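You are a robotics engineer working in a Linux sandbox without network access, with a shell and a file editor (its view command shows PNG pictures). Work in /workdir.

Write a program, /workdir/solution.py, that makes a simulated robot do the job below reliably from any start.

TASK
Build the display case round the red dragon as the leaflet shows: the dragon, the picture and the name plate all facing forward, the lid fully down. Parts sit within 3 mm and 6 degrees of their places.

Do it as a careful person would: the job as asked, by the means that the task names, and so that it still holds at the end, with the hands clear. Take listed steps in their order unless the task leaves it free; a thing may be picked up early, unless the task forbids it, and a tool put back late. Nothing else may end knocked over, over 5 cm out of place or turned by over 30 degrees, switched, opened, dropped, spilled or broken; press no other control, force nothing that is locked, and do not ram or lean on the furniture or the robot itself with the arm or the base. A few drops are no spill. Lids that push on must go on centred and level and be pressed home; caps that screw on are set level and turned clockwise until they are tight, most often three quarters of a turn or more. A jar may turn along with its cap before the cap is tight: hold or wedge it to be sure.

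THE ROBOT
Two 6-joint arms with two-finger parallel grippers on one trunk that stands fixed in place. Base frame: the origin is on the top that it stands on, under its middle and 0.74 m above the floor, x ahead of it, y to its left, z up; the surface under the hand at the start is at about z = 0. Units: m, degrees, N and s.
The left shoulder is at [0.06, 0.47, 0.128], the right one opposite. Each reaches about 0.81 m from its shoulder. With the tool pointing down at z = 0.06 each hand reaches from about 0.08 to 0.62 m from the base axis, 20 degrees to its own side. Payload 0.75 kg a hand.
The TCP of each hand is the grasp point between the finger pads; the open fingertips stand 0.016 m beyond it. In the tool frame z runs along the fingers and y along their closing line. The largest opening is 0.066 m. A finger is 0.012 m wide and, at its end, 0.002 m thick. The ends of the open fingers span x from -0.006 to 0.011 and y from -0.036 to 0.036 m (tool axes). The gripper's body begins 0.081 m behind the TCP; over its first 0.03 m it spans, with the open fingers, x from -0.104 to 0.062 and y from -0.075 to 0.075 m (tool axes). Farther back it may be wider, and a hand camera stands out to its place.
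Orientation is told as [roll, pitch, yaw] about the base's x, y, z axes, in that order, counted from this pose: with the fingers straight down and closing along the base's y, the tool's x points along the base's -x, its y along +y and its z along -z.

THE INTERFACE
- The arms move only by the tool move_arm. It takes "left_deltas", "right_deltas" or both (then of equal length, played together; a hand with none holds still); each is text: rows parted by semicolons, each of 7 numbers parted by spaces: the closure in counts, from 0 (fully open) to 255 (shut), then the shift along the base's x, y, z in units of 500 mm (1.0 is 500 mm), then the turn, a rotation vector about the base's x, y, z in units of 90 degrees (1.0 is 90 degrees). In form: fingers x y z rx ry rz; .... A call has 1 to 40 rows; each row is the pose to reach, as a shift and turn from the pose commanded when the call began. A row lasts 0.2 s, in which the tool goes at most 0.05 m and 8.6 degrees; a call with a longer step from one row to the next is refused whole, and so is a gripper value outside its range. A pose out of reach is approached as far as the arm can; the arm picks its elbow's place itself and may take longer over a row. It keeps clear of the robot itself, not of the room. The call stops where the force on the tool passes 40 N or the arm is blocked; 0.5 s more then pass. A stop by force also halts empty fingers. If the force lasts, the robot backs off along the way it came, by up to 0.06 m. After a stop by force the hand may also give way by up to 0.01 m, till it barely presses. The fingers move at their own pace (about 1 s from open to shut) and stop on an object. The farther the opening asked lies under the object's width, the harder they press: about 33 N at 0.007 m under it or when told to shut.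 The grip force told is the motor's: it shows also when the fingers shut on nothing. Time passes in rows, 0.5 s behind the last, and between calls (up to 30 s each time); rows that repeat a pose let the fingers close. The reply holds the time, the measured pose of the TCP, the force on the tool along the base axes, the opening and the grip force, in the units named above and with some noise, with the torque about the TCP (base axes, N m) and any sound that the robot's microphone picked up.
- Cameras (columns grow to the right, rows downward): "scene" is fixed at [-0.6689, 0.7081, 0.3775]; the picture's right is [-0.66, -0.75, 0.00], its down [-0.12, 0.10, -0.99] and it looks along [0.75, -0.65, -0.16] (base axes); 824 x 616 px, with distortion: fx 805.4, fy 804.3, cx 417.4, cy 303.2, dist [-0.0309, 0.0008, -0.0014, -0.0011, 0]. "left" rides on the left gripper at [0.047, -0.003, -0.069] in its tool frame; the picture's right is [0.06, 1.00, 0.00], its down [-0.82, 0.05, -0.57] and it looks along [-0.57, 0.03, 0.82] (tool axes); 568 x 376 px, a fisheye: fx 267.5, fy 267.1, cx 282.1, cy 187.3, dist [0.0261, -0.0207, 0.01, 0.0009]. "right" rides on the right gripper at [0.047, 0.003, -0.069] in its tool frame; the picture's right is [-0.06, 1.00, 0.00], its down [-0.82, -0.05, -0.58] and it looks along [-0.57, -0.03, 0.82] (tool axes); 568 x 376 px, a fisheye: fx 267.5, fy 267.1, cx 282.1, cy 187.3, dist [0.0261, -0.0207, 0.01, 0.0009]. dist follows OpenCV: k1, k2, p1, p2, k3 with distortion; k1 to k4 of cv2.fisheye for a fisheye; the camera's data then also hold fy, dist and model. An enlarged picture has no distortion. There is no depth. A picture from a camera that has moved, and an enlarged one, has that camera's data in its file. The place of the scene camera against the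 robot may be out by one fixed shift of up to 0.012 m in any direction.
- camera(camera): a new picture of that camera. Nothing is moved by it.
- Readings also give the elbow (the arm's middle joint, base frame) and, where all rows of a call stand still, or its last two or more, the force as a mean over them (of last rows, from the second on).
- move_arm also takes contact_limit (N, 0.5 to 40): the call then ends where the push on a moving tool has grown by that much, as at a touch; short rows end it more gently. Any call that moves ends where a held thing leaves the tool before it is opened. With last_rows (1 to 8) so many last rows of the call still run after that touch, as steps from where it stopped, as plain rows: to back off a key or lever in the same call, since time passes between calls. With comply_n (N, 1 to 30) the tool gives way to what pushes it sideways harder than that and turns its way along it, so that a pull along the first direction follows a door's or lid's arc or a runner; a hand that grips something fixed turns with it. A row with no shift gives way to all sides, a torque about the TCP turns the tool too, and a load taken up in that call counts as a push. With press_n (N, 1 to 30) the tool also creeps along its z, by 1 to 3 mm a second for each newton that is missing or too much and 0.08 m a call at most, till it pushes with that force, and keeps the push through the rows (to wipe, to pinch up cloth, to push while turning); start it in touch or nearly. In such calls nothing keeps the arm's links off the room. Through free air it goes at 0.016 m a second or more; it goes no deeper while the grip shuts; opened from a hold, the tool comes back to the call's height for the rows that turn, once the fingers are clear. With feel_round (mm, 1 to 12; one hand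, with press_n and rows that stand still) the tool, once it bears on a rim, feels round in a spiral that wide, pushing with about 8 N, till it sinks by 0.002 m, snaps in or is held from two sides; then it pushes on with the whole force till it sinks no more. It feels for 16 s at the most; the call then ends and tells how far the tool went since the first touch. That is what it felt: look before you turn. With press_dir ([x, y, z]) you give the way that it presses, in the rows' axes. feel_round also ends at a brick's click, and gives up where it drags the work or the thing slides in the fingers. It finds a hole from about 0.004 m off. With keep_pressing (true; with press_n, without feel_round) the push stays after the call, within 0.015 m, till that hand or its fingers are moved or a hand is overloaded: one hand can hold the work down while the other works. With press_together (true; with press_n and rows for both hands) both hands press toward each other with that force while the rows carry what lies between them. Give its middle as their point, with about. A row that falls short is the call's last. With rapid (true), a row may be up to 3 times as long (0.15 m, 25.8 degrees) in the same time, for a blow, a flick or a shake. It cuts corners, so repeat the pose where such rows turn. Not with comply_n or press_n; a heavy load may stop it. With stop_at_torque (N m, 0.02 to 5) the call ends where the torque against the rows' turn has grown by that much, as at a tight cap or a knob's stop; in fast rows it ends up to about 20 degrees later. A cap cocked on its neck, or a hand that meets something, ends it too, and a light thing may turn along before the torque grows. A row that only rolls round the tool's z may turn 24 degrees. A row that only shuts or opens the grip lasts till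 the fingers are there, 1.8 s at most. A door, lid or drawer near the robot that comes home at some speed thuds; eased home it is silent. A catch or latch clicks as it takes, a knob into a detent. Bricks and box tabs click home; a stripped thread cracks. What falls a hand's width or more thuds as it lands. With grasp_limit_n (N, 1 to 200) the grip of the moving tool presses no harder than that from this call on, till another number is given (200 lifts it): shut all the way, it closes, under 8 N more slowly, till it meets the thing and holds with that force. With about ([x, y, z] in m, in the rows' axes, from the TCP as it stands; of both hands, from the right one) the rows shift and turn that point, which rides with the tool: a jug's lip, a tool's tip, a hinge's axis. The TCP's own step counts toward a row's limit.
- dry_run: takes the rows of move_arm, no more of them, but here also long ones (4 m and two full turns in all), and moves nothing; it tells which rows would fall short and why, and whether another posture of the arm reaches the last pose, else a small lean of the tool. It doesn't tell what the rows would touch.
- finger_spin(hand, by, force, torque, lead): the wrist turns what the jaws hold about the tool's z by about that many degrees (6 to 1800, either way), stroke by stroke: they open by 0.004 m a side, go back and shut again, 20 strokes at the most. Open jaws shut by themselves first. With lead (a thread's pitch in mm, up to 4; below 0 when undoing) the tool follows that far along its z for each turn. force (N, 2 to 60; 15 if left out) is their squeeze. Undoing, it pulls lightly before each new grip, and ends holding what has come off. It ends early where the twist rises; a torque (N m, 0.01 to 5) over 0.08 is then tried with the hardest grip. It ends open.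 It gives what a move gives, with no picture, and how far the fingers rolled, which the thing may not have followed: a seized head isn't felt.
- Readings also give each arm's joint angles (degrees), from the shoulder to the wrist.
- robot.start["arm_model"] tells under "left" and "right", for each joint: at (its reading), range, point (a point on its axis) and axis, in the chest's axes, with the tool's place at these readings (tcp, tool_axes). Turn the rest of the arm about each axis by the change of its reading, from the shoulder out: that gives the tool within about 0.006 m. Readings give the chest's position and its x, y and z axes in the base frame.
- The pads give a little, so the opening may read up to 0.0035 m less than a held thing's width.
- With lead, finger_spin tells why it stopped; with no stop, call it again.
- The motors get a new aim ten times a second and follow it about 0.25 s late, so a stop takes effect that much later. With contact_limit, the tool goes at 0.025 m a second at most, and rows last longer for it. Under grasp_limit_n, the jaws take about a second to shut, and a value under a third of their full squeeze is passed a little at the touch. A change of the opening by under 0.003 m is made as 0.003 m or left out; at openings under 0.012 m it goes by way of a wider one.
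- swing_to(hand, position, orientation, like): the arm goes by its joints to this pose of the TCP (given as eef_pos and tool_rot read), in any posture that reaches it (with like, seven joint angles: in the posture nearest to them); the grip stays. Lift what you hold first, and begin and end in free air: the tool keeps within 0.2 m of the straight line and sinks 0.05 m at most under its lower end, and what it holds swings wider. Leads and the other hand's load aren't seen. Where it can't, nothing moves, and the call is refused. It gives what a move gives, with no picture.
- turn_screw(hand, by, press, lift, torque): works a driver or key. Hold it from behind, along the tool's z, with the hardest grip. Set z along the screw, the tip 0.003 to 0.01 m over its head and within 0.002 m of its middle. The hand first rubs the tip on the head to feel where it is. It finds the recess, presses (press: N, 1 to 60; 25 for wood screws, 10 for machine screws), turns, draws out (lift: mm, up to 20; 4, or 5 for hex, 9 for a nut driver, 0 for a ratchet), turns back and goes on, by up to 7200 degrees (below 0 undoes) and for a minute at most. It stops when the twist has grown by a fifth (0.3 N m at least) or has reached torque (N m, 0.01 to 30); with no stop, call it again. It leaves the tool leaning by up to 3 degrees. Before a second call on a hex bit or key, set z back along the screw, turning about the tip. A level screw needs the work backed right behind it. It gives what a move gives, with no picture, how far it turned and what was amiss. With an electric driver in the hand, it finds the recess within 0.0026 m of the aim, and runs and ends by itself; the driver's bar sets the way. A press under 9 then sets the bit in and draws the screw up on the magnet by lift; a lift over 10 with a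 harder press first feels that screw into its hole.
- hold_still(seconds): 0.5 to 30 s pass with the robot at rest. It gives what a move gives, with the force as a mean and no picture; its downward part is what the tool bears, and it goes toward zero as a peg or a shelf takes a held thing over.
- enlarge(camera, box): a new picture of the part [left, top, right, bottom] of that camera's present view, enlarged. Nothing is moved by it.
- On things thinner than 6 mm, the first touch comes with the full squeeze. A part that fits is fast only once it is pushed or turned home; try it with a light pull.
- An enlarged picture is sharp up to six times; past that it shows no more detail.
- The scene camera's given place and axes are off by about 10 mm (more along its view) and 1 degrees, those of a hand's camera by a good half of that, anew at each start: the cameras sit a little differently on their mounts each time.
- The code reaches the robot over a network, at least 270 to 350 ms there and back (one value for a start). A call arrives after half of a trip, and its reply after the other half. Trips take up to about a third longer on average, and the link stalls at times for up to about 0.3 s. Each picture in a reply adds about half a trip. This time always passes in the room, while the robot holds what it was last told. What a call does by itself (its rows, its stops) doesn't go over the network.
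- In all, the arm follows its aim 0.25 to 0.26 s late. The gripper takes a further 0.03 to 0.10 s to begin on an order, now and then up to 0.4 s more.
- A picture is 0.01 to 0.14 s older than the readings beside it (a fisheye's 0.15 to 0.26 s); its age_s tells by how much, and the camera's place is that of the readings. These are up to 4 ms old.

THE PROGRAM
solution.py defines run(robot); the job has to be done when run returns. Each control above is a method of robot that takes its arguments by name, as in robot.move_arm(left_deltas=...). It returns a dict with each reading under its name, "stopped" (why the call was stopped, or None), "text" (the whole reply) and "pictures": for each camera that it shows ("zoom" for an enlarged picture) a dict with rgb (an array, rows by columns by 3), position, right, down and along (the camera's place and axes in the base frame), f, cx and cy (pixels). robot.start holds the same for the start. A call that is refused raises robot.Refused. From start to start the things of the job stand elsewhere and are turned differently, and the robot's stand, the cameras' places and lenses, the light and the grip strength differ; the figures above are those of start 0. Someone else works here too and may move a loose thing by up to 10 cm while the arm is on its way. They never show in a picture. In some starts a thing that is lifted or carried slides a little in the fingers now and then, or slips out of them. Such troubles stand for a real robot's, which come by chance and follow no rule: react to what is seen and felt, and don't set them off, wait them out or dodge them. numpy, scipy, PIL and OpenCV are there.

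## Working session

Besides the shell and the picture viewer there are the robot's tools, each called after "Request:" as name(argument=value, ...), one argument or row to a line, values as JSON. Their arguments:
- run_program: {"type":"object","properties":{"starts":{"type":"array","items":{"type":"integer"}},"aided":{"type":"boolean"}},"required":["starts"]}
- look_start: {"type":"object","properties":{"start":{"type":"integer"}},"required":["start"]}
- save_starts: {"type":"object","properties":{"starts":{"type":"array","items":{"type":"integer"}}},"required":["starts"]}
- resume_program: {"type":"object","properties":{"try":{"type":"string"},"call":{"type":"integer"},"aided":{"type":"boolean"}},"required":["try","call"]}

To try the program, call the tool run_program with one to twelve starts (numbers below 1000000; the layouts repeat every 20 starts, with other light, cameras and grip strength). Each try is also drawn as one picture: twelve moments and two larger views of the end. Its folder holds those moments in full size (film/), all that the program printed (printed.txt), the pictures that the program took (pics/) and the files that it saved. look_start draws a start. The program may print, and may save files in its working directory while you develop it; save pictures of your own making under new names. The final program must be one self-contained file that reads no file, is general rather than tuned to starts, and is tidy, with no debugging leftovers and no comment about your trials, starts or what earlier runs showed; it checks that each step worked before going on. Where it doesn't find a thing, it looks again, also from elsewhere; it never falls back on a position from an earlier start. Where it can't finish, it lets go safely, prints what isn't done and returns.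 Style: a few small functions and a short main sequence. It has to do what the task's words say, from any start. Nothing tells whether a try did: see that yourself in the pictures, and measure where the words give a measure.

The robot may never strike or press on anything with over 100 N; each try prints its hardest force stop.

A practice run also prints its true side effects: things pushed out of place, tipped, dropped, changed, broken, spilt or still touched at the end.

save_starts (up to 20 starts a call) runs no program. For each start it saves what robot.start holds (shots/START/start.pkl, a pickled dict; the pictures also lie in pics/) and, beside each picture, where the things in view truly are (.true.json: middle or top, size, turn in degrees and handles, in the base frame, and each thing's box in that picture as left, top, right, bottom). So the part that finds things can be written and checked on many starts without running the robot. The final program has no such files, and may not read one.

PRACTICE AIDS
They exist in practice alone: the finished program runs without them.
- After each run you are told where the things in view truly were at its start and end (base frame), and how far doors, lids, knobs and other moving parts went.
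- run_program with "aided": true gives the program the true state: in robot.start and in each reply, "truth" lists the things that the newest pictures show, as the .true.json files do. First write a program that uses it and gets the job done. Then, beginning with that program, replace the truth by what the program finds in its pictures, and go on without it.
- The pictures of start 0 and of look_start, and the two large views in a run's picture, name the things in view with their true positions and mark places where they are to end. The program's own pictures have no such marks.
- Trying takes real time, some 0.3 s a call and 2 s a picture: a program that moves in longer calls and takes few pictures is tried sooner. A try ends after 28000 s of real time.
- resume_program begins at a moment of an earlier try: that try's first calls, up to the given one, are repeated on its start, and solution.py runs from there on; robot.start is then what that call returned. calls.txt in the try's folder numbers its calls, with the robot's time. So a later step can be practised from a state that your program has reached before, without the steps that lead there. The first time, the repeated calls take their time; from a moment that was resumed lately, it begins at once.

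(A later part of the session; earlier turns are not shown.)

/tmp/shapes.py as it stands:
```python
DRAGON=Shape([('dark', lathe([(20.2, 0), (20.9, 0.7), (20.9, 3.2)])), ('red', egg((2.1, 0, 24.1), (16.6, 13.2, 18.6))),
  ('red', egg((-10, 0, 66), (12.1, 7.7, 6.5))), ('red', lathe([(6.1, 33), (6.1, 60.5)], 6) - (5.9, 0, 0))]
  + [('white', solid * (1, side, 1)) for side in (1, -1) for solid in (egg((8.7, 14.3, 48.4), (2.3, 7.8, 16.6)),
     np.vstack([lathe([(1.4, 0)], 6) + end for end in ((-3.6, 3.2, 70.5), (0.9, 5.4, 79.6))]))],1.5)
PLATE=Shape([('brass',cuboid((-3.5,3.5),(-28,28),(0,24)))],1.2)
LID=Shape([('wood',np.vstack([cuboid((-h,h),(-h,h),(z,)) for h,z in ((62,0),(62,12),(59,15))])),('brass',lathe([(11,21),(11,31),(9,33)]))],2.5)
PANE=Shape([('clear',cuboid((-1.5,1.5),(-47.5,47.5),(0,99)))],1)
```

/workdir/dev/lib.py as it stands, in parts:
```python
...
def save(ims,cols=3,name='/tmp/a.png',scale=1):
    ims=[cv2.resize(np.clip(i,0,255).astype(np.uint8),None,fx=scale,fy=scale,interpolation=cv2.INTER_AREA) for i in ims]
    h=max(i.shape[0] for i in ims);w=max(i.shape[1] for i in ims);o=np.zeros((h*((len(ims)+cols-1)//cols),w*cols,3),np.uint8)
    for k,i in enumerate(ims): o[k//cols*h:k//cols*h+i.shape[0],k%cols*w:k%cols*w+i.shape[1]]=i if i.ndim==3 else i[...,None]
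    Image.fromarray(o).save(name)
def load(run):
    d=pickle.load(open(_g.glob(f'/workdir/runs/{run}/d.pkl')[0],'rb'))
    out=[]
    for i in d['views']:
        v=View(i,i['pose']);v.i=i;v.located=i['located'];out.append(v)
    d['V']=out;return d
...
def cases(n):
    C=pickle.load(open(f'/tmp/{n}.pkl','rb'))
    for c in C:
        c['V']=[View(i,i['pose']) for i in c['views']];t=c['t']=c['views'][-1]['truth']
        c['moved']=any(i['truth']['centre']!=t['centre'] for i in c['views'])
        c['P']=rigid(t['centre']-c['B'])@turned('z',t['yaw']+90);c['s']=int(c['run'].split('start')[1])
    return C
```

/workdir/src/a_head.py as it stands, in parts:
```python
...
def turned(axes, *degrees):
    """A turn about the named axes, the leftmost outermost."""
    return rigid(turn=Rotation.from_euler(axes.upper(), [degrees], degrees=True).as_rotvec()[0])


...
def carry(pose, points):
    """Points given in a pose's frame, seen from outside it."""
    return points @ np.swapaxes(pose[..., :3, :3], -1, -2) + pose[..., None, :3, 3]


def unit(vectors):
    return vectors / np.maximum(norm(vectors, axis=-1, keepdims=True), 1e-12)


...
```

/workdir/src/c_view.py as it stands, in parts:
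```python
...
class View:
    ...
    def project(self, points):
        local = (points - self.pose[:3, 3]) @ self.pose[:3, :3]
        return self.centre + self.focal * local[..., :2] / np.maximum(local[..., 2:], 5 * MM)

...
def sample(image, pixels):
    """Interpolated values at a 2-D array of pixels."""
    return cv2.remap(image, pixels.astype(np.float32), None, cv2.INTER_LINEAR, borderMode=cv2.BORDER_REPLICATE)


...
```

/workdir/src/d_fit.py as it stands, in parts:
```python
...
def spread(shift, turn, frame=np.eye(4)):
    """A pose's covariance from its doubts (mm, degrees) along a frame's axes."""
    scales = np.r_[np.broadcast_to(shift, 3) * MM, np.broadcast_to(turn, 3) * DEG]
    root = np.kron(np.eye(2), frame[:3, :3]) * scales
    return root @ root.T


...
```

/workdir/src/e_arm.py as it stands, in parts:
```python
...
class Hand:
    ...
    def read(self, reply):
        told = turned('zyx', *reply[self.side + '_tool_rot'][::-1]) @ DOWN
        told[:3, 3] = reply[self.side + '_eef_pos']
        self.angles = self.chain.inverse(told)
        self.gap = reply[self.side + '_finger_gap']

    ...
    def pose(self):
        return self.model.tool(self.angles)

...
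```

```bash
cd /workdir && cat dev/lib.py dev/watch.py dev/exp2.py dev/show.py dev/prep.py
```

```text
import glob as _g, pickle, sys, time
for _f in sorted(_g.glob('/workdir/src/*.py')): exec(compile(open(_f).read(),_f,'exec'))
from PIL import Image
np.set_printoptions(precision=2,suppress=True,linewidth=200)
def save(ims,cols=3,name='/tmp/a.png',scale=1):
    ims=[cv2.resize(np.clip(i,0,255).astype(np.uint8),None,fx=scale,fy=scale,interpolation=cv2.INTER_AREA) for i in ims]
    h=max(i.shape[0] for i in ims);w=max(i.shape[1] for i in ims);o=np.zeros((h*((len(ims)+cols-1)//cols),w*cols,3),np.uint8)
    for k,i in enumerate(ims): o[k//cols*h:k//cols*h+i.shape[0],k%cols*w:k%cols*w+i.shape[1]]=i if i.ndim==3 else i[...,None]
    Image.fromarray(o).save(name)
def load(run):
    d=pickle.load(open(_g.glob(f'/workdir/runs/{run}/d.pkl')[0],'rb'))
    out=[]
    for i in d['views']:
        v=View(i,i['pose']);v.i=i;v.located=i['located'];out.append(v)
    d['V']=out;return d
U6=np.repeat([MM,DEG],3)
def draw(v,shape,pose,im=None,col=(0,255,0),hiders=(),creases=True,gamma=.7):
    im=(255*(v.rgb/255.)**gamma).astype(np.uint8) if im is None else im
    p,_,_=shape.edges(v,pose,creases,list(hiders)+v.hiders)
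    for x,y in v.project(p).round().astype(int): im[y,x]=col
    return im
RUNS=sorted((f.split('/')[-2] for f in _g.glob('/workdir/runs/0[01][019]_start*/d.pkl') if not f.split('/')[-2].startswith('019')),key=lambda r:int(r.split('start')[1]))
def cases(n):
    C=pickle.load(open(f'/tmp/{n}.pkl','rb'))
    for c in C:
        c['V']=[View(i,i['pose']) for i in c['views']];t=c['t']=c['views'][-1]['truth']
        c['moved']=any(i['truth']['centre']!=t['centre'] for i in c['views'])
        c['P']=rigid(t['centre']-c['B'])@turned('z',t['yaw']+90);c['s']=int(c['run'].split('start')[1])
    return C
import pickle
class Watch:
    """dev wrapper: keeps truth, logs odd replies, scene close-ups"""
    def __init__(s,robot):
        s.robot=robot;s.start=robot.start;s.Refused=robot.Refused;s.truth=robot.start.get('truth',[]);s.rec=[];s.last=None
        b=[t for t in s.truth if t['name']=='work board'];s.B=np.array(b[0]['centre'])*[1,1,0] if b else None
    def __getattr__(s,n):
        def f(**k):
            r=getattr(s.robot,n)(**k);s.last=r
            if r.get('truth'): s.truth=r['truth']
            for key in r:
                if 'reach' in key or 'sound' in key or 'heard' in key: print('REPLY',key,r[key])
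            return r
        return f
    def scene(s,point,radius,tag=''):
        p=s.start['pictures']['scene'];l=carry(inv(camera_pose(p)),(np.array(point)+s.B)[None])[0]
        c=np.array([p['cx'],p['cy']])+p['f']*l[:2]/l[2];h=max(p['f']*radius/l[2],52)*np.array([1.33,1])
        c=np.clip(c,h,np.array([824,616])-h)
        z=s.enlarge(camera='scene',box=[int(x) for x in (*(c-h),*(c+h))])['pictures']['zoom']
        s.keep(View(z,rigid(-s.B)@camera_pose(z)),tag=tag,side='scene')
    def keep(s,v,**i):
        s.rec.append(dict(i,rgb=v.rgb.astype(np.uint8),f=v.focal,cx=v.centre[0],cy=v.centre[1],pose=v.pose,located=getattr(v,'located',None),truth=s.truth))

    def own(s,h,v,tag): s.keep(v,tag=tag,side=h.side,tool=h.pose,gap=h.gap,hold=h.hold)
    def dump(s): pickle.dump(dict(B=s.B,views=s.rec),open('d.pkl','wb'))
U6=np.repeat([MM,DEG],3);np.set_printoptions(precision=2,suppress=True,linewidth=200)
class Thing:
    def __init__(s,pose,lo,hi): s.pose,s.lo,s.hi=pose,lo,hi
    def block(s): return block(s.lo,s.hi,s.pose)
    def balls(s,hold):
        g=np.array(list(itertools.product(*[np.linspace(a,b,int((b-a)/10)+2) for a,b in zip(s.lo,s.hi)])))*MM
        return np.c_[carry(hold,g),np.full(len(g),1*MM)]
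TIP=np.array([3.45,0,15])*MM
def run(robot):
    W=Watch(robot);bench=Bench(W);L,R=bench.hands
    try:
        panes=[Thing(rigid((x*MM,.185,.008))@turned('y',-1),(-1.5,-47.5,0),(1.5,47.5,99)) for x in (90,30,-30,-90)]
        bench.parts=list(panes)
        for t in W.truth:
            if t['name']=='dragon figurine': bench.parts.append(Thing(rigid(t['centre']-W.B),(-30,-30,-40),(30,30,42)))
        for h in bench.hands: calibrate(h)
        park(bench,R);h=L
        for p,d,s,b in (((0,0,.04),.24,10,90),((0,.185,.05),.22,25,150),((0,.185,.05),.22,0,None)): view_from(bench,L,np.array(p),d,s,b)
        for n,(pane,yaw) in enumerate(zip(panes,(0,-90,90,180))):
            place=rigid((CASE_X,0,DECK))@turned('z',yaw)@rigid((GROOVE,0,0));opts=[]
            for hi,sym,flip,lean in itertools.product((0,1),(0,) if n==0 else (0,180),(90,-90),range(-50,51,5)):
                h=bench.hands[hi]
                grip=rigid((0,0,.081))@turned('x',lean)@turned('z',flip)@DOWN@rigid(-TIP);goal=place@turned('z',sym)
                ps=np.array([pane.pose@grip,raised(pane.pose@grip,.11),raised(goal@grip,.12),goal@grip])
                sl=h.chain.slack(h.model.angles(ps)).min();cl=clearance(ps,hand_balls(.016),GROUND+bench.blocks(h,pane)).min()
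                opts.append((abs(lean)/10+max(0,6-sl/DEG)+max(0,5-cl/MM),hi,sym,flip,lean,sl/DEG,cl/MM,grip,goal))
            o=min(opts,key=lambda o:o[0]);print('P',np.array(o[1:7]).round().astype(int).tolist(),end=' ');grip,goal=o[7:];h=bench.hands[o[1]]
            park(bench,bench.other(h))
            h.opening=.02
            travel(bench,h,raised(pane.pose@grip,.035));W.own(h,h.fix(),'prepick')
            h.approach(raised(pane.pose@grip,.025));h.slide(pane.pose@grip,8*MM)
            h.fingers(0);W.own(h,h.fix(),'shut')
            hold=inv(h.pose)@pane.pose;e=offset(hold@rigid((0,0,.081)),inv(grip)@rigid((0,0,.081)))*[1,0,1,0,1,0]
            h.load,h.hold=pane,nudged(inv(grip)@rigid((0,0,.081)),e)@rigid((0,0,-.081))
            h.slide(raised(h.pose,.04),10*MM)
            top=raised(goal,.1)
            travel(bench,h,raised(top,.015)@inv(h.hold));W.own(h,h.fix(),'hover')
            W.scene(top[:3,3]+(0,0,.05),.08,f'hover')
            for dx,dy in [(0,0),(0,0),(0,1.5),(0,-1.5),(2,0),(-2,0)]:
                t=top@rigid((dx*MM,dy*MM,0))
                h.approach(raised(t,.004)@inv(h.hold))
                h.approach(raised(t,-.008)@inv(h.hold),16*MM,False)
                print(round((h.pose@h.hold)[2,3]*1e3-138,1),end=' ')
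                if (h.pose@h.hold)[2,3]<POST_TOP-.003: break
            else: print('blocked');break
            h.play(h.straight(raised(t,-.008)@inv(h.hold),raised(goal,-.002)@inv(h.hold),6*MM),False)
            print('down',round(offset(h.pose@h.hold,goal)[2]/MM,1),h.gap)
            h.fingers(.014);h.load=None;pane.pose=goal;h.slide(raised(h.pose,.04),10*MM)
            W.own(h,h.fix(),'after')
        park(bench,h)
    except Failed as e: print('FAILED',e,W.last['text'][:300])
    finally: W.dump()
exec(open('/workdir/dev/lib.py').read())
# show.py run cols scale idx...
V=load(sys.argv[1])['V'];ims=[]
for k in map(int,sys.argv[4:]):
    im=(255*(V[k].rgb/255.)**.75).astype(np.uint8)
    if im.shape[1]>600: im=np.ascontiguousarray(im[24:592,128:696])
    cv2.putText(im,f"{k} {V[k].i.get('tag')}",(5,20),0,.7,(255,0,255),2);ims.append(im)
save(ims,int(sys.argv[2]),scale=float(sys.argv[3]))
exec(open('/workdir/dev/lib.py').read())
RUNS=sorted((f.split('/')[-2] for f in _g.glob('/workdir/runs/0[01][019]_start*/d.pkl')),key=lambda r:int(r.split('start')[1]))
out={}
for r in RUNS:
    d=pickle.load(open(f'/workdir/runs/{r}/d.pkl','rb'))
    if len(d['views'])<30: continue
    for name,ks in (('case lid',(16,17)),('name plate',(19,21,23)),('dragon figurine',(25,27,29))):
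        out.setdefault(name,[]).append(dict(run=r,B=d['B'],views=[dict(d['views'][k],truth=d['views'][k]['truth'][name]) for k in ks]))
for n,o in out.items(): pickle.dump(o,open('/tmp/%s.pkl'%n.split()[-1],'wb'))
```

```bash
cd /workdir && cp /tmp/shapes.py dev/shapes.py && cp /tmp/t.py dev/recog_proto.py && ls start0/pics shots/0 runs && cat dev/collect.py && cat shots/0/pics/000_scene.true.json | head -c 3500
```

```text
runs:
002_start1
003_start6
004_start6
005_start19
005_start9
006_start3
007_start3
007_start8
008_start0
009_start11
009_start5
010_start0
010_start1
010_start2
010_start3
010_start4
010_start6
010_start7
010_start8
010_start9
011_start10
011_start12
011_start13
011_start14
011_start15
011_start16
011_start17
011_start18
011_start19
012_start6
013_start0
013_start1
013_start10
013_start11
013_start12
013_start2
013_start3
013_start4
013_start5
013_start7
013_start8
013_start9
014_start4
015_start4

shots/0:
pics
start.pkl

start0/pics:
000_left.json
000_left.png
000_right.json
000_right.png
000_scene.json
000_scene.png
import pickle
class Thing:
    def __init__(s,t): s.pose=rigid(t['centre']);s.t=t
    def block(s):
        h=np.array([3,48,50] if 'pane' in s.t['name'] else [65,65,17] if 'lid' in s.t['name'] else [40,40,45]); return block(-h,h,s.pose)
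def run(robot):
    bench=Bench(robot);L,R=bench.hands
    T=robot.start['truth'];B=np.array([t for t in T if t['name']=='work board'][0]['centre'])*[1,1,0]
    rec=[];moves=[];state={'tag':'','truth':{t['name']:t for t in T}}
    enl=robot.enlarge
    for h in bench.hands:
        def look(box=NEAR_VIEW,h=h,orig=h.look):
            v=orig(box);rec.append((v,dict(side=h.side,box=box,angles=h.angles,gap=h.gap,tag=state['tag'],truth=dict(state['truth']))));return v
        h.look=look
        def send(aims,h=h,orig=h.send,**k):
            d=offset(aims[-1],h.command);orig(aims,**k);moves.append((h.side,d,h.drift.copy(),h.angles.copy()))
        h.send=send
    class W:
        def __getattr__(s,n):
            def f(**k):
                r=getattr(robot,n)(**k);state['truth'].update({t['name']:t for t in r.get('truth',[])})
                for key in r:
                    if 'reach' in key: print(key,r[key])
                return r
            return f
    L.robot=R.robot=W()
    try:
        for t in T:
            if t['name'] in('acrylic pane','backdrop panel','dragon figurine','case lid'): bench.parts.append(Thing(dict(t,centre=t['centre']-B)))
        state['tag']='mat'
        for h in bench.hands: find_mat(h)
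        park(bench,R);state['tag']='rack'
        for p,d,s,b in (((0,.185,.05),.22,0,None),((0,.185,.05),.22,25,150),((0,0,.04),.24,10,90)): view_from(bench,L,np.array(p),d,s,b);L.look(WIDE_VIEW)
        park(bench,L)
        state['tag']='survey'
        for p in ((-.07,-.22,0),(.06,-.24,0),(-.1,0,0)): view_from(bench,R,np.array(p),.3);R.look(WIDE_VIEW)
        for n,rad in (('case lid',0),('name plate',.05),('dragon figurine',.06)):
            state['tag']=n
            for s,b in ((0,None),(30,-130),(30,-30)):
                p=state['truth'][n]['centre']-B
                view_from(bench,R,p,.19,s,b)
                if rad: R.look_at(p,rad)
                elif s: break
    except Failed as e: print('FAILED',e)
    finally:
        print(''.join(str(int(v.located)) for v,i in rec if hasattr(v,'located')),[(np.round((h.model.base[:3,3]+B)*1e3)).tolist() for h in bench.hands])
        pickle.dump(dict(B=B,start={k:v for k,v in robot.start.items() if k!='pictures'},moves=moves,cal={h.side:dict(errors=h.model.errors,fixes=h.model.fixes,eye=h.model.nominal_eye,base=h.model.base) for h in bench.hands},
            views=[dict(i,rgb=v.rgb.astype(np.uint8),f=v.focal,cx=v.centre[0],cy=v.centre[1],pose=v.pose,located=getattr(v,'located',None)) for v,i in rec]),open('d.pkl','wb'))
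{"time_s": 0.0, "things": [{"name": "dragon figurine", "centre": [0.143, -0.123, 0.049], "size": [0.044, 0.044, 0.081], "yaw": -80.0, "tilt": 0, "foot_top_z": [0.008, 0.089], "box": [463, 377, 484, 430]}, {"name": "name plate", "centre": [0.194, -0.317, 0.016], "size": [0.056, 0.007, 0.024], "yaw": -109.0, "tilt": 10, "foot_top_z": [0.0, 0.033], "box": [520, 386, 553, 403]}, {"name": "backdrop panel", "centre": [0.329, 0.18, 0.058], "size": [0.095, 0.003, 0.099], "yaw": -90.0, "tilt": 1, "foot_top_z": [0.008, 0.107], "box": [199, 369, 263, 449]}, {"name": "acrylic pane", "centre": [0.269, 0.18, 0.058], "size": [0.095, 0.003, 0.099], "yaw": -90.0, "tilt": 1, "foot_top_z": [0.008, 0.107], "box": [220, 377, 284, 460]}, {"name": "acrylic pane", "centre": [0.209, 0.18, 0.058], "size": [0.095, 0.003, 0.099], "yaw": -90.0, "tilt": 1, "foot_top_z": [0.008, 0.107], "box": [243, 384, 309, 472]}, {"name": "acrylic pane", "centre": [0.149, 0.18, 0.058], "size": [0.095, 0.003, 0.099], "yaw": -90.0, "tilt": 1, "foot_top_z": [0.008, 0.107], "box": [268, 394, 334, 486]}, {"name": "case lid", "centre": [0.295, -0.19, 0.025], "size": [0.124, 0.124, 0.033], "yaw": -90.0, "tilt": 0, "foot_top_z": [0.008, 0.041], "box": [389, 380, 476, 414]}, {"name": "case plinth", "centre": [0.236, -0.005, 0.073], "size": [0.128, 0.156, 0.13], "yaw": -90.0, "tilt": 0, "foot_top_z": [0.008, 0.138], "box": [310, 334, 444, 452]}, {"name": "display case leaflet", "centre": [0.5, -0.005, 0.133], "size": [0.42, 0.193, 0.265], "yaw": -90.0, "tilt": 0, "foot_top_z": [0.0, 0.265], "box": [141, 239, 411, 438]}, {"name": "work board", "centre": [0.24, -0.005, 0.016], "size": [0.58, 0.28, 0.032], "yaw": -90.0, "tilt": 0, "foot_top_z": [0.0, 0.032], "box": [147, 381, 573, 517]}]}
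```

View /workdir/start0/pics/000_scene.png

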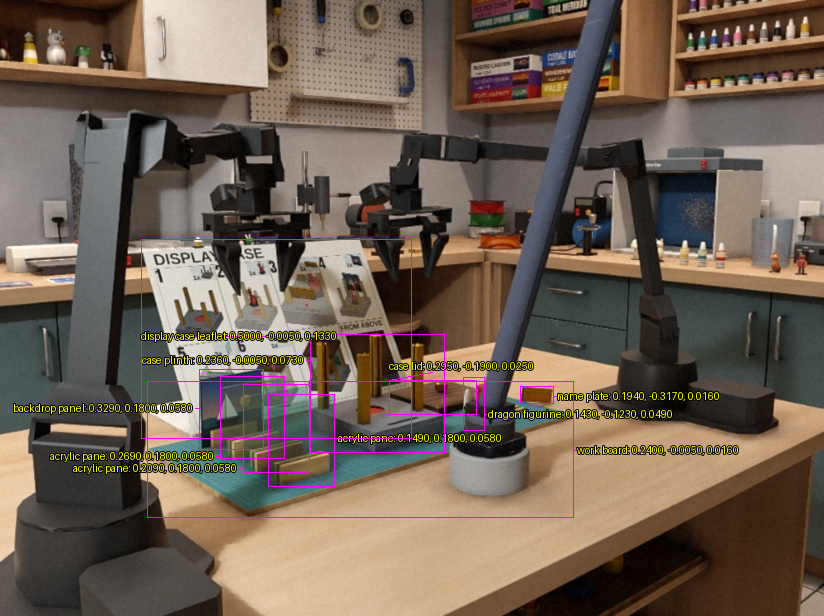

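```bash
cd /workdir && rm -f /tmp/a.png && python3 dev/show.py 010_start0 4 0.7 10 11 12 13 14 15 16 17 19 21 25 27 && python3 - <<'E'
import json,glob
for s in range(20):
    T=json.load(open(f'/workdir/shots/{s}/pics/000_scene.true.json'))['things']
    B=[t for t in T if t['name']=='work board'][0]['centre']
    o=[f'{s:2d} B({B[0]*1e3:.0f},{B[1]*1e3:.0f})']
    for n in ('dragon figurine','name plate','case lid','case plinth'):
        for t in T:
            if t['name']==n: o.append(f"{n.split()[-1][:4]}({(t['centre'][0]-B[0])*1e3:.0f},{(t['centre'][1]-B[1])*1e3:.0f},{t['centre'][2]*1e3:.0f} y{t['yaw']+90:.0f} t{t['tilt']})")
    print(*o)
E
```

```text
 0 B(240,-5) figu(-97,-118,49 y10 t0) plat(-46,-312,16 y-19 t10) lid(55,-185,25 y0 t0) plin(-4,0,73 y0 t0)
 1 B(290,95) figu(-88,-148,49 y29 t0) plat(-163,-37,8 y153 t102) lid(55,-185,25 y0 t0) plin(-4,0,73 y0 t0)
 2 B(240,-55) figu(-159,-138,45 y140 t17) plat(-59,-183,20 y85 t0) lid(55,-185,25 y0 t0) plin(-4,0,73 y0 t0)
 3 B(340,-5) figu(-137,-22,49 y92 t0) plat(-86,-156,20 y-27 t0) lid(55,-185,25 y0 t0) plin(-4,0,73 y0 t0)
 4 B(340,-55) figu(-132,-117,49 y207 t0) plat(-82,-150,20 y9 t0) lid(41,-212,25 y-81 t0) plin(-4,0,73 y0 t0)
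 5 B(290,45) figu(0,-365,14 y264 t99) plat(-84,-207,20 y0 t0) lid(55,-185,25 y0 t0) plin(-4,0,73 y0 t0)
 6 B(240,45) figu(-163,-153,44 y-18 t13) plat(-107,-221,20 y24 t0) lid(19,-198,25 y-9 t0) plin(-4,0,73 y0 t0)
 7 B(290,-105) figu(-123,-183,49 y79 t0) plat(-72,-96,20 y-84 t0) lid(76,-222,25 y-78 t0) plin(-4,0,73 y0 t0)
 8 B(340,-5) figu(-133,31,49 y209 t0) plat(-139,-88,20 y234 t0) lid(71,-179,25 y13 t0) plin(-4,0,73 y0 t0)
 9 B(240,-5) figu(-120,-223,49 y129 t0) plat(50,-310,8 y-65 t100) lid(38,-167,25 y161 t0) plin(-4,0,73 y0 t0)
10 B(340,45) figu(-107,-113,49 y-27 t0) plat(83,-277,20 y260 t0) lid(63,-168,25 y77 t0) plin(-4,0,73 y0 t0)
11 B(240,-5) figu(-124,-223,49 y44 t0) plat(-159,-8,8 y-27 t100) lid(55,-185,25 y0 t0) plin(-4,0,73 y0 t0)
12 B(290,45) figu(-136,-205,49 y138 t0) plat(-48,-197,20 y34 t0) lid(52,-225,25 y187 t0) plin(-4,0,73 y0 t0)
13 B(240,-5) figu(-121,-115,49 y267 t0) plat(79,-265,20 y-66 t0) lid(71,-150,25 y-89 t0) plin(-4,0,73 y0 t0)
14 B(240,-5) figu(88,-279,49 y-17 t0) plat(-106,-218,20 y-60 t0) lid(31,-160,25 y178 t0) plin(-4,0,73 y0 t0)
15 B(290,95) figu(-123,-38,49 y6 t0) plat(-130,-192,20 y268 t0) lid(40,-165,25 y8 t0) plin(-4,0,73 y0 t0)
16 B(290,45) figu(-121,-227,49 y263 t0) plat(-148,-137,18 y248 t15) lid(60,-213,25 y10 t0) plin(-4,0,73 y0 t0)
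17 B(240,45) figu(-137,-72,49 y7 t0) plat(-126,70,20 y-53 t0) lid(24,-144,25 y90 t0) plin(-4,0,73 y0 t0)
18 B(240,-5) figu(-95,-141,49 y268 t0) plat(-124,-71,20 y52 t0) lid(75,-206,25 y167 t0) plin(-4,0,73 y0 t0)
19 B(290,45) figu(-20,-311,45 y171 t14) plat(-124,-211,20 y-32 t0) lid(76,-156,25 y-88 t0) plin(-4,0,73 y0 t0)
```

View /tmp/a.png

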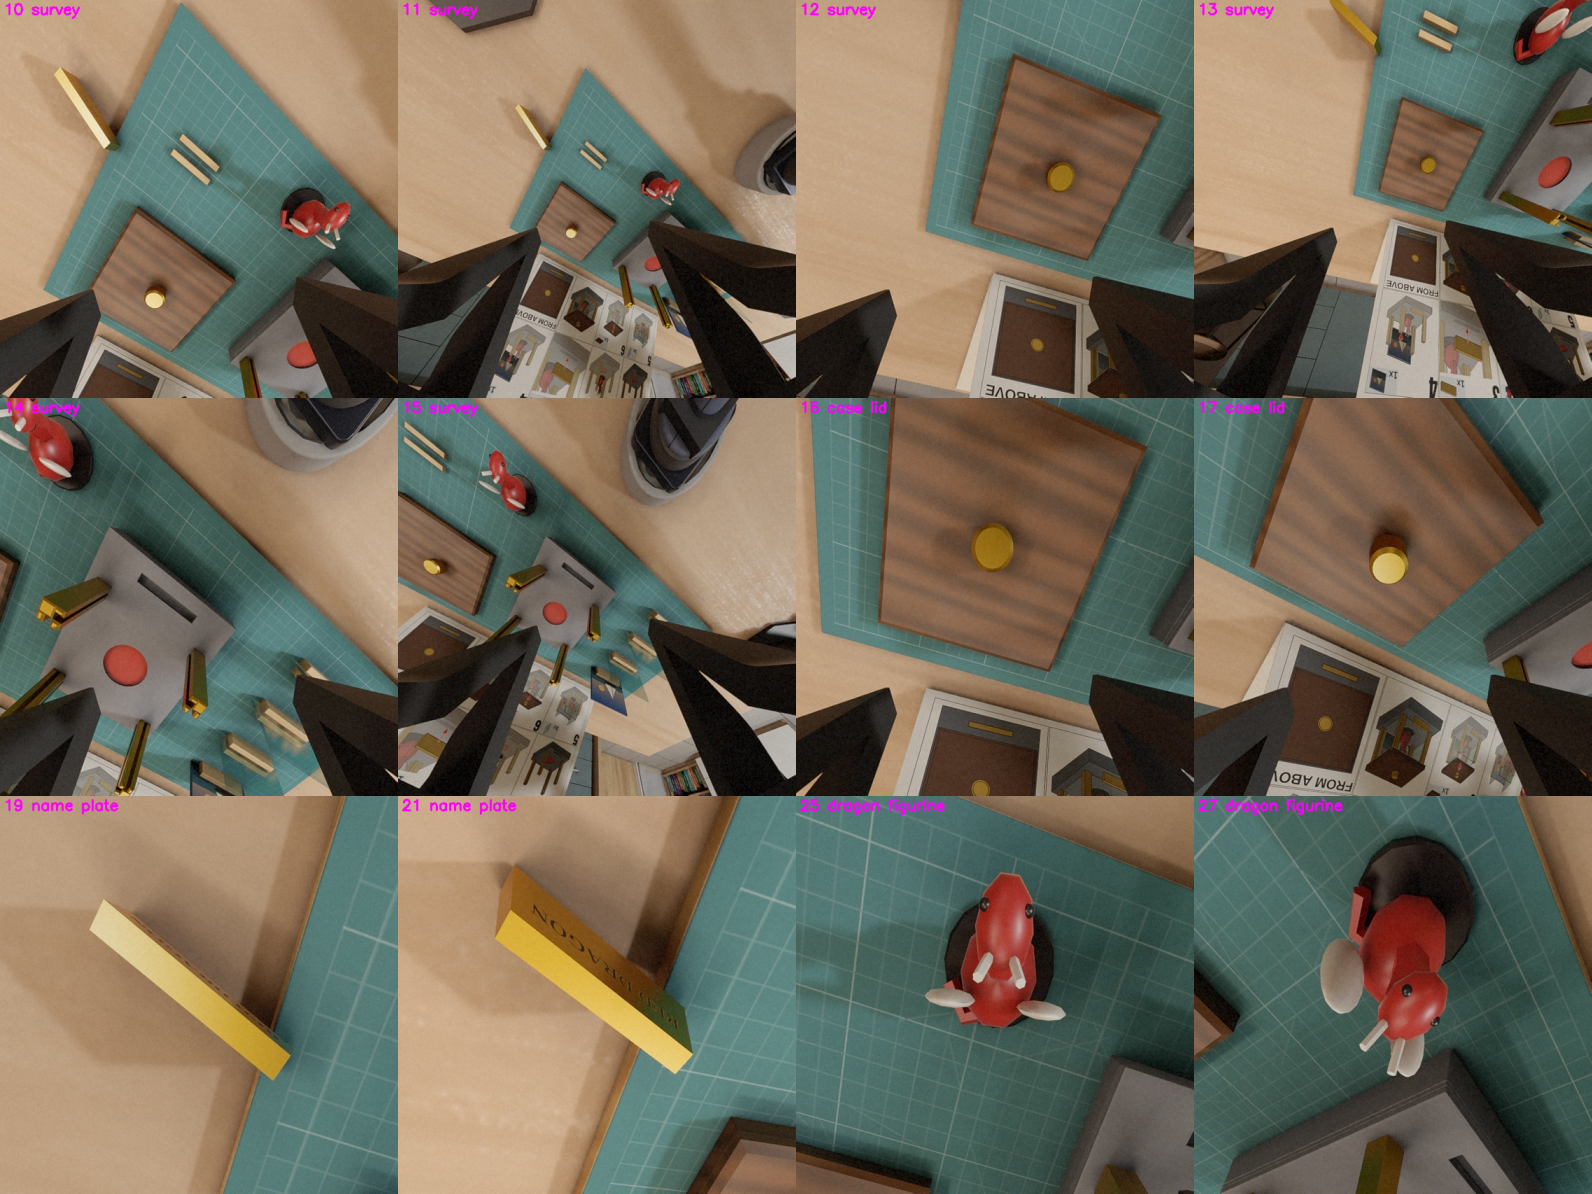

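```bash
cd /workdir && ls /tmp/*.pkl | head -3; cat > /tmp/r.py <<'E'
exec(open('/workdir/dev/lib.py').read());exec(open('/workdir/dev/shapes.py').read())
ims=[]
z,y=np.mgrid[24:0:-.25,28:-28:-.25]*MM
face=np.stack([np.full_like(y,-3.5*MM),y,z],-1)
for c in cases('plate'):
    if c['moved']: continue
    P=pickle.load(open(f'/tmp/P_plate_{c["s"]}.pkl','rb'))
    P,m=fit(PLATE,P,c['V'],(5,3,2,1.2,.7,.5),spread(10,15))
    for a in (0,180):
        Q=P@turned('z',a)
        f=[-unit(carry(inv(Q),v.pose[None,:3,3])[0])[0] for v in c['V']]
        k=np.argmax(f);v=c['V'][k]
        if f[k]>.15:
            im=sample(v.rgb,v.project(carry(Q,face))).astype(np.uint8)
            cv2.putText(im,f"{c['s']} {f[k]:.2f}",(2,14),0,.45,(255,0,255),1);ims.append(im)
save(ims,6)
E
rm -f /tmp/a.png; python3 /tmp/r.py
```

```text
/tmp/P_figurine_0.pkl
/tmp/P_figurine_10.pkl
/tmp/P_figurine_11.pkl
```

View /tmp/a.png

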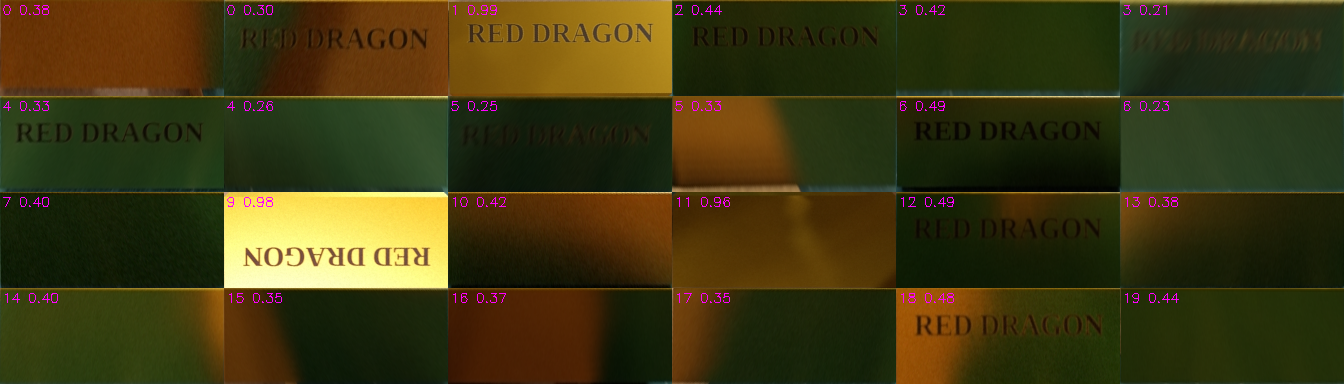

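```bash
cd /workdir && cat > /tmp/r.py <<'E'
exec(open('/workdir/dev/lib.py').read());exec(open('/workdir/dev/shapes.py').read())
def lettering(view, pose):
    strokes=[]
    for height in (15.7, 8.3):
        z, y = np.mgrid[height - 2:height + 2:0.2, -23:23:0.2] * MM
        band = sample(view.rgb, view.project(carry(pose, np.stack([np.full_like(y, -3.5 * MM), y, z], -1)))).mean(0)
        band=np.sqrt(band)
        strokes.append(np.percentile(norm(ndimage.gaussian_filter1d(band, 3, 0, 2, mode='nearest', truncate=6), axis=1),65))
    return strokes[0]/strokes[1]
o=[]
for c in cases('plate'):
    if c['moved']: continue
    P=pickle.load(open(f'/tmp/P_plate_{c["s"]}.pkl','rb'))
    P,m=fit(PLATE,P,c['V'],(5,3,2,1.2,.7,.5),spread(10,15))
    for a in (0,180):
        Q=P@turned('z',a)
        f=[-unit(carry(inv(Q),v.pose[None,:3,3])[0])[0] for v in c['V']]
        k=np.argmax(f);v=c['V'][k]
        if f[k]>.15: o.append(f"{c['s']}/{f[k]:.2f}: {lettering(v,Q):.2f}")
print(*o,sep=', ')
E
python3 /tmp/r.py
```

```text
0/0.38: 0.84, 0/0.30: 6.89, 1/0.99: 78.33, 2/0.44: 12.70, 3/0.42: 0.95, 3/0.21: 5.57, 4/0.33: 30.19, 4/0.26: 0.88, 5/0.25: 5.18, 5/0.33: 1.03, 6/0.49: 26.39, 6/0.23: 0.94, 7/0.40: 0.99, 9/0.98: 0.01, 10/0.42: 0.76, 11/0.96: 1.18, 12/0.49: 11.38, 13/0.38: 0.86, 14/0.40: 1.00, 15/0.35: 0.87, 16/0.37: 0.83, 17/0.35: 0.90, 18/0.48: 7.39, 19/0.44: 0.92
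```

```bash
cd /workdir && rm -f /tmp/a.png && cat > /tmp/r.py <<'E'
exec(open('/workdir/dev/lib.py').read())
A=load('013_start2')['V'];B=load('010_start2')['V']
print([v.i['tag'] for v in A])
save([(255*(v.rgb/255.)**.75) for v in (B[4],B[6],A[10],A[12],A[14],A[19])],3)
E
python3 /tmp/r.py
```

```text
['prepick', 'shut', 'hover', 'hover', 'after', 'prepick', 'shut', 'hover', 'hover', 'after', 'prepick', 'shut', 'hover', 'hover', 'after', 'prepick', 'shut', 'hover', 'hover', 'after']
```

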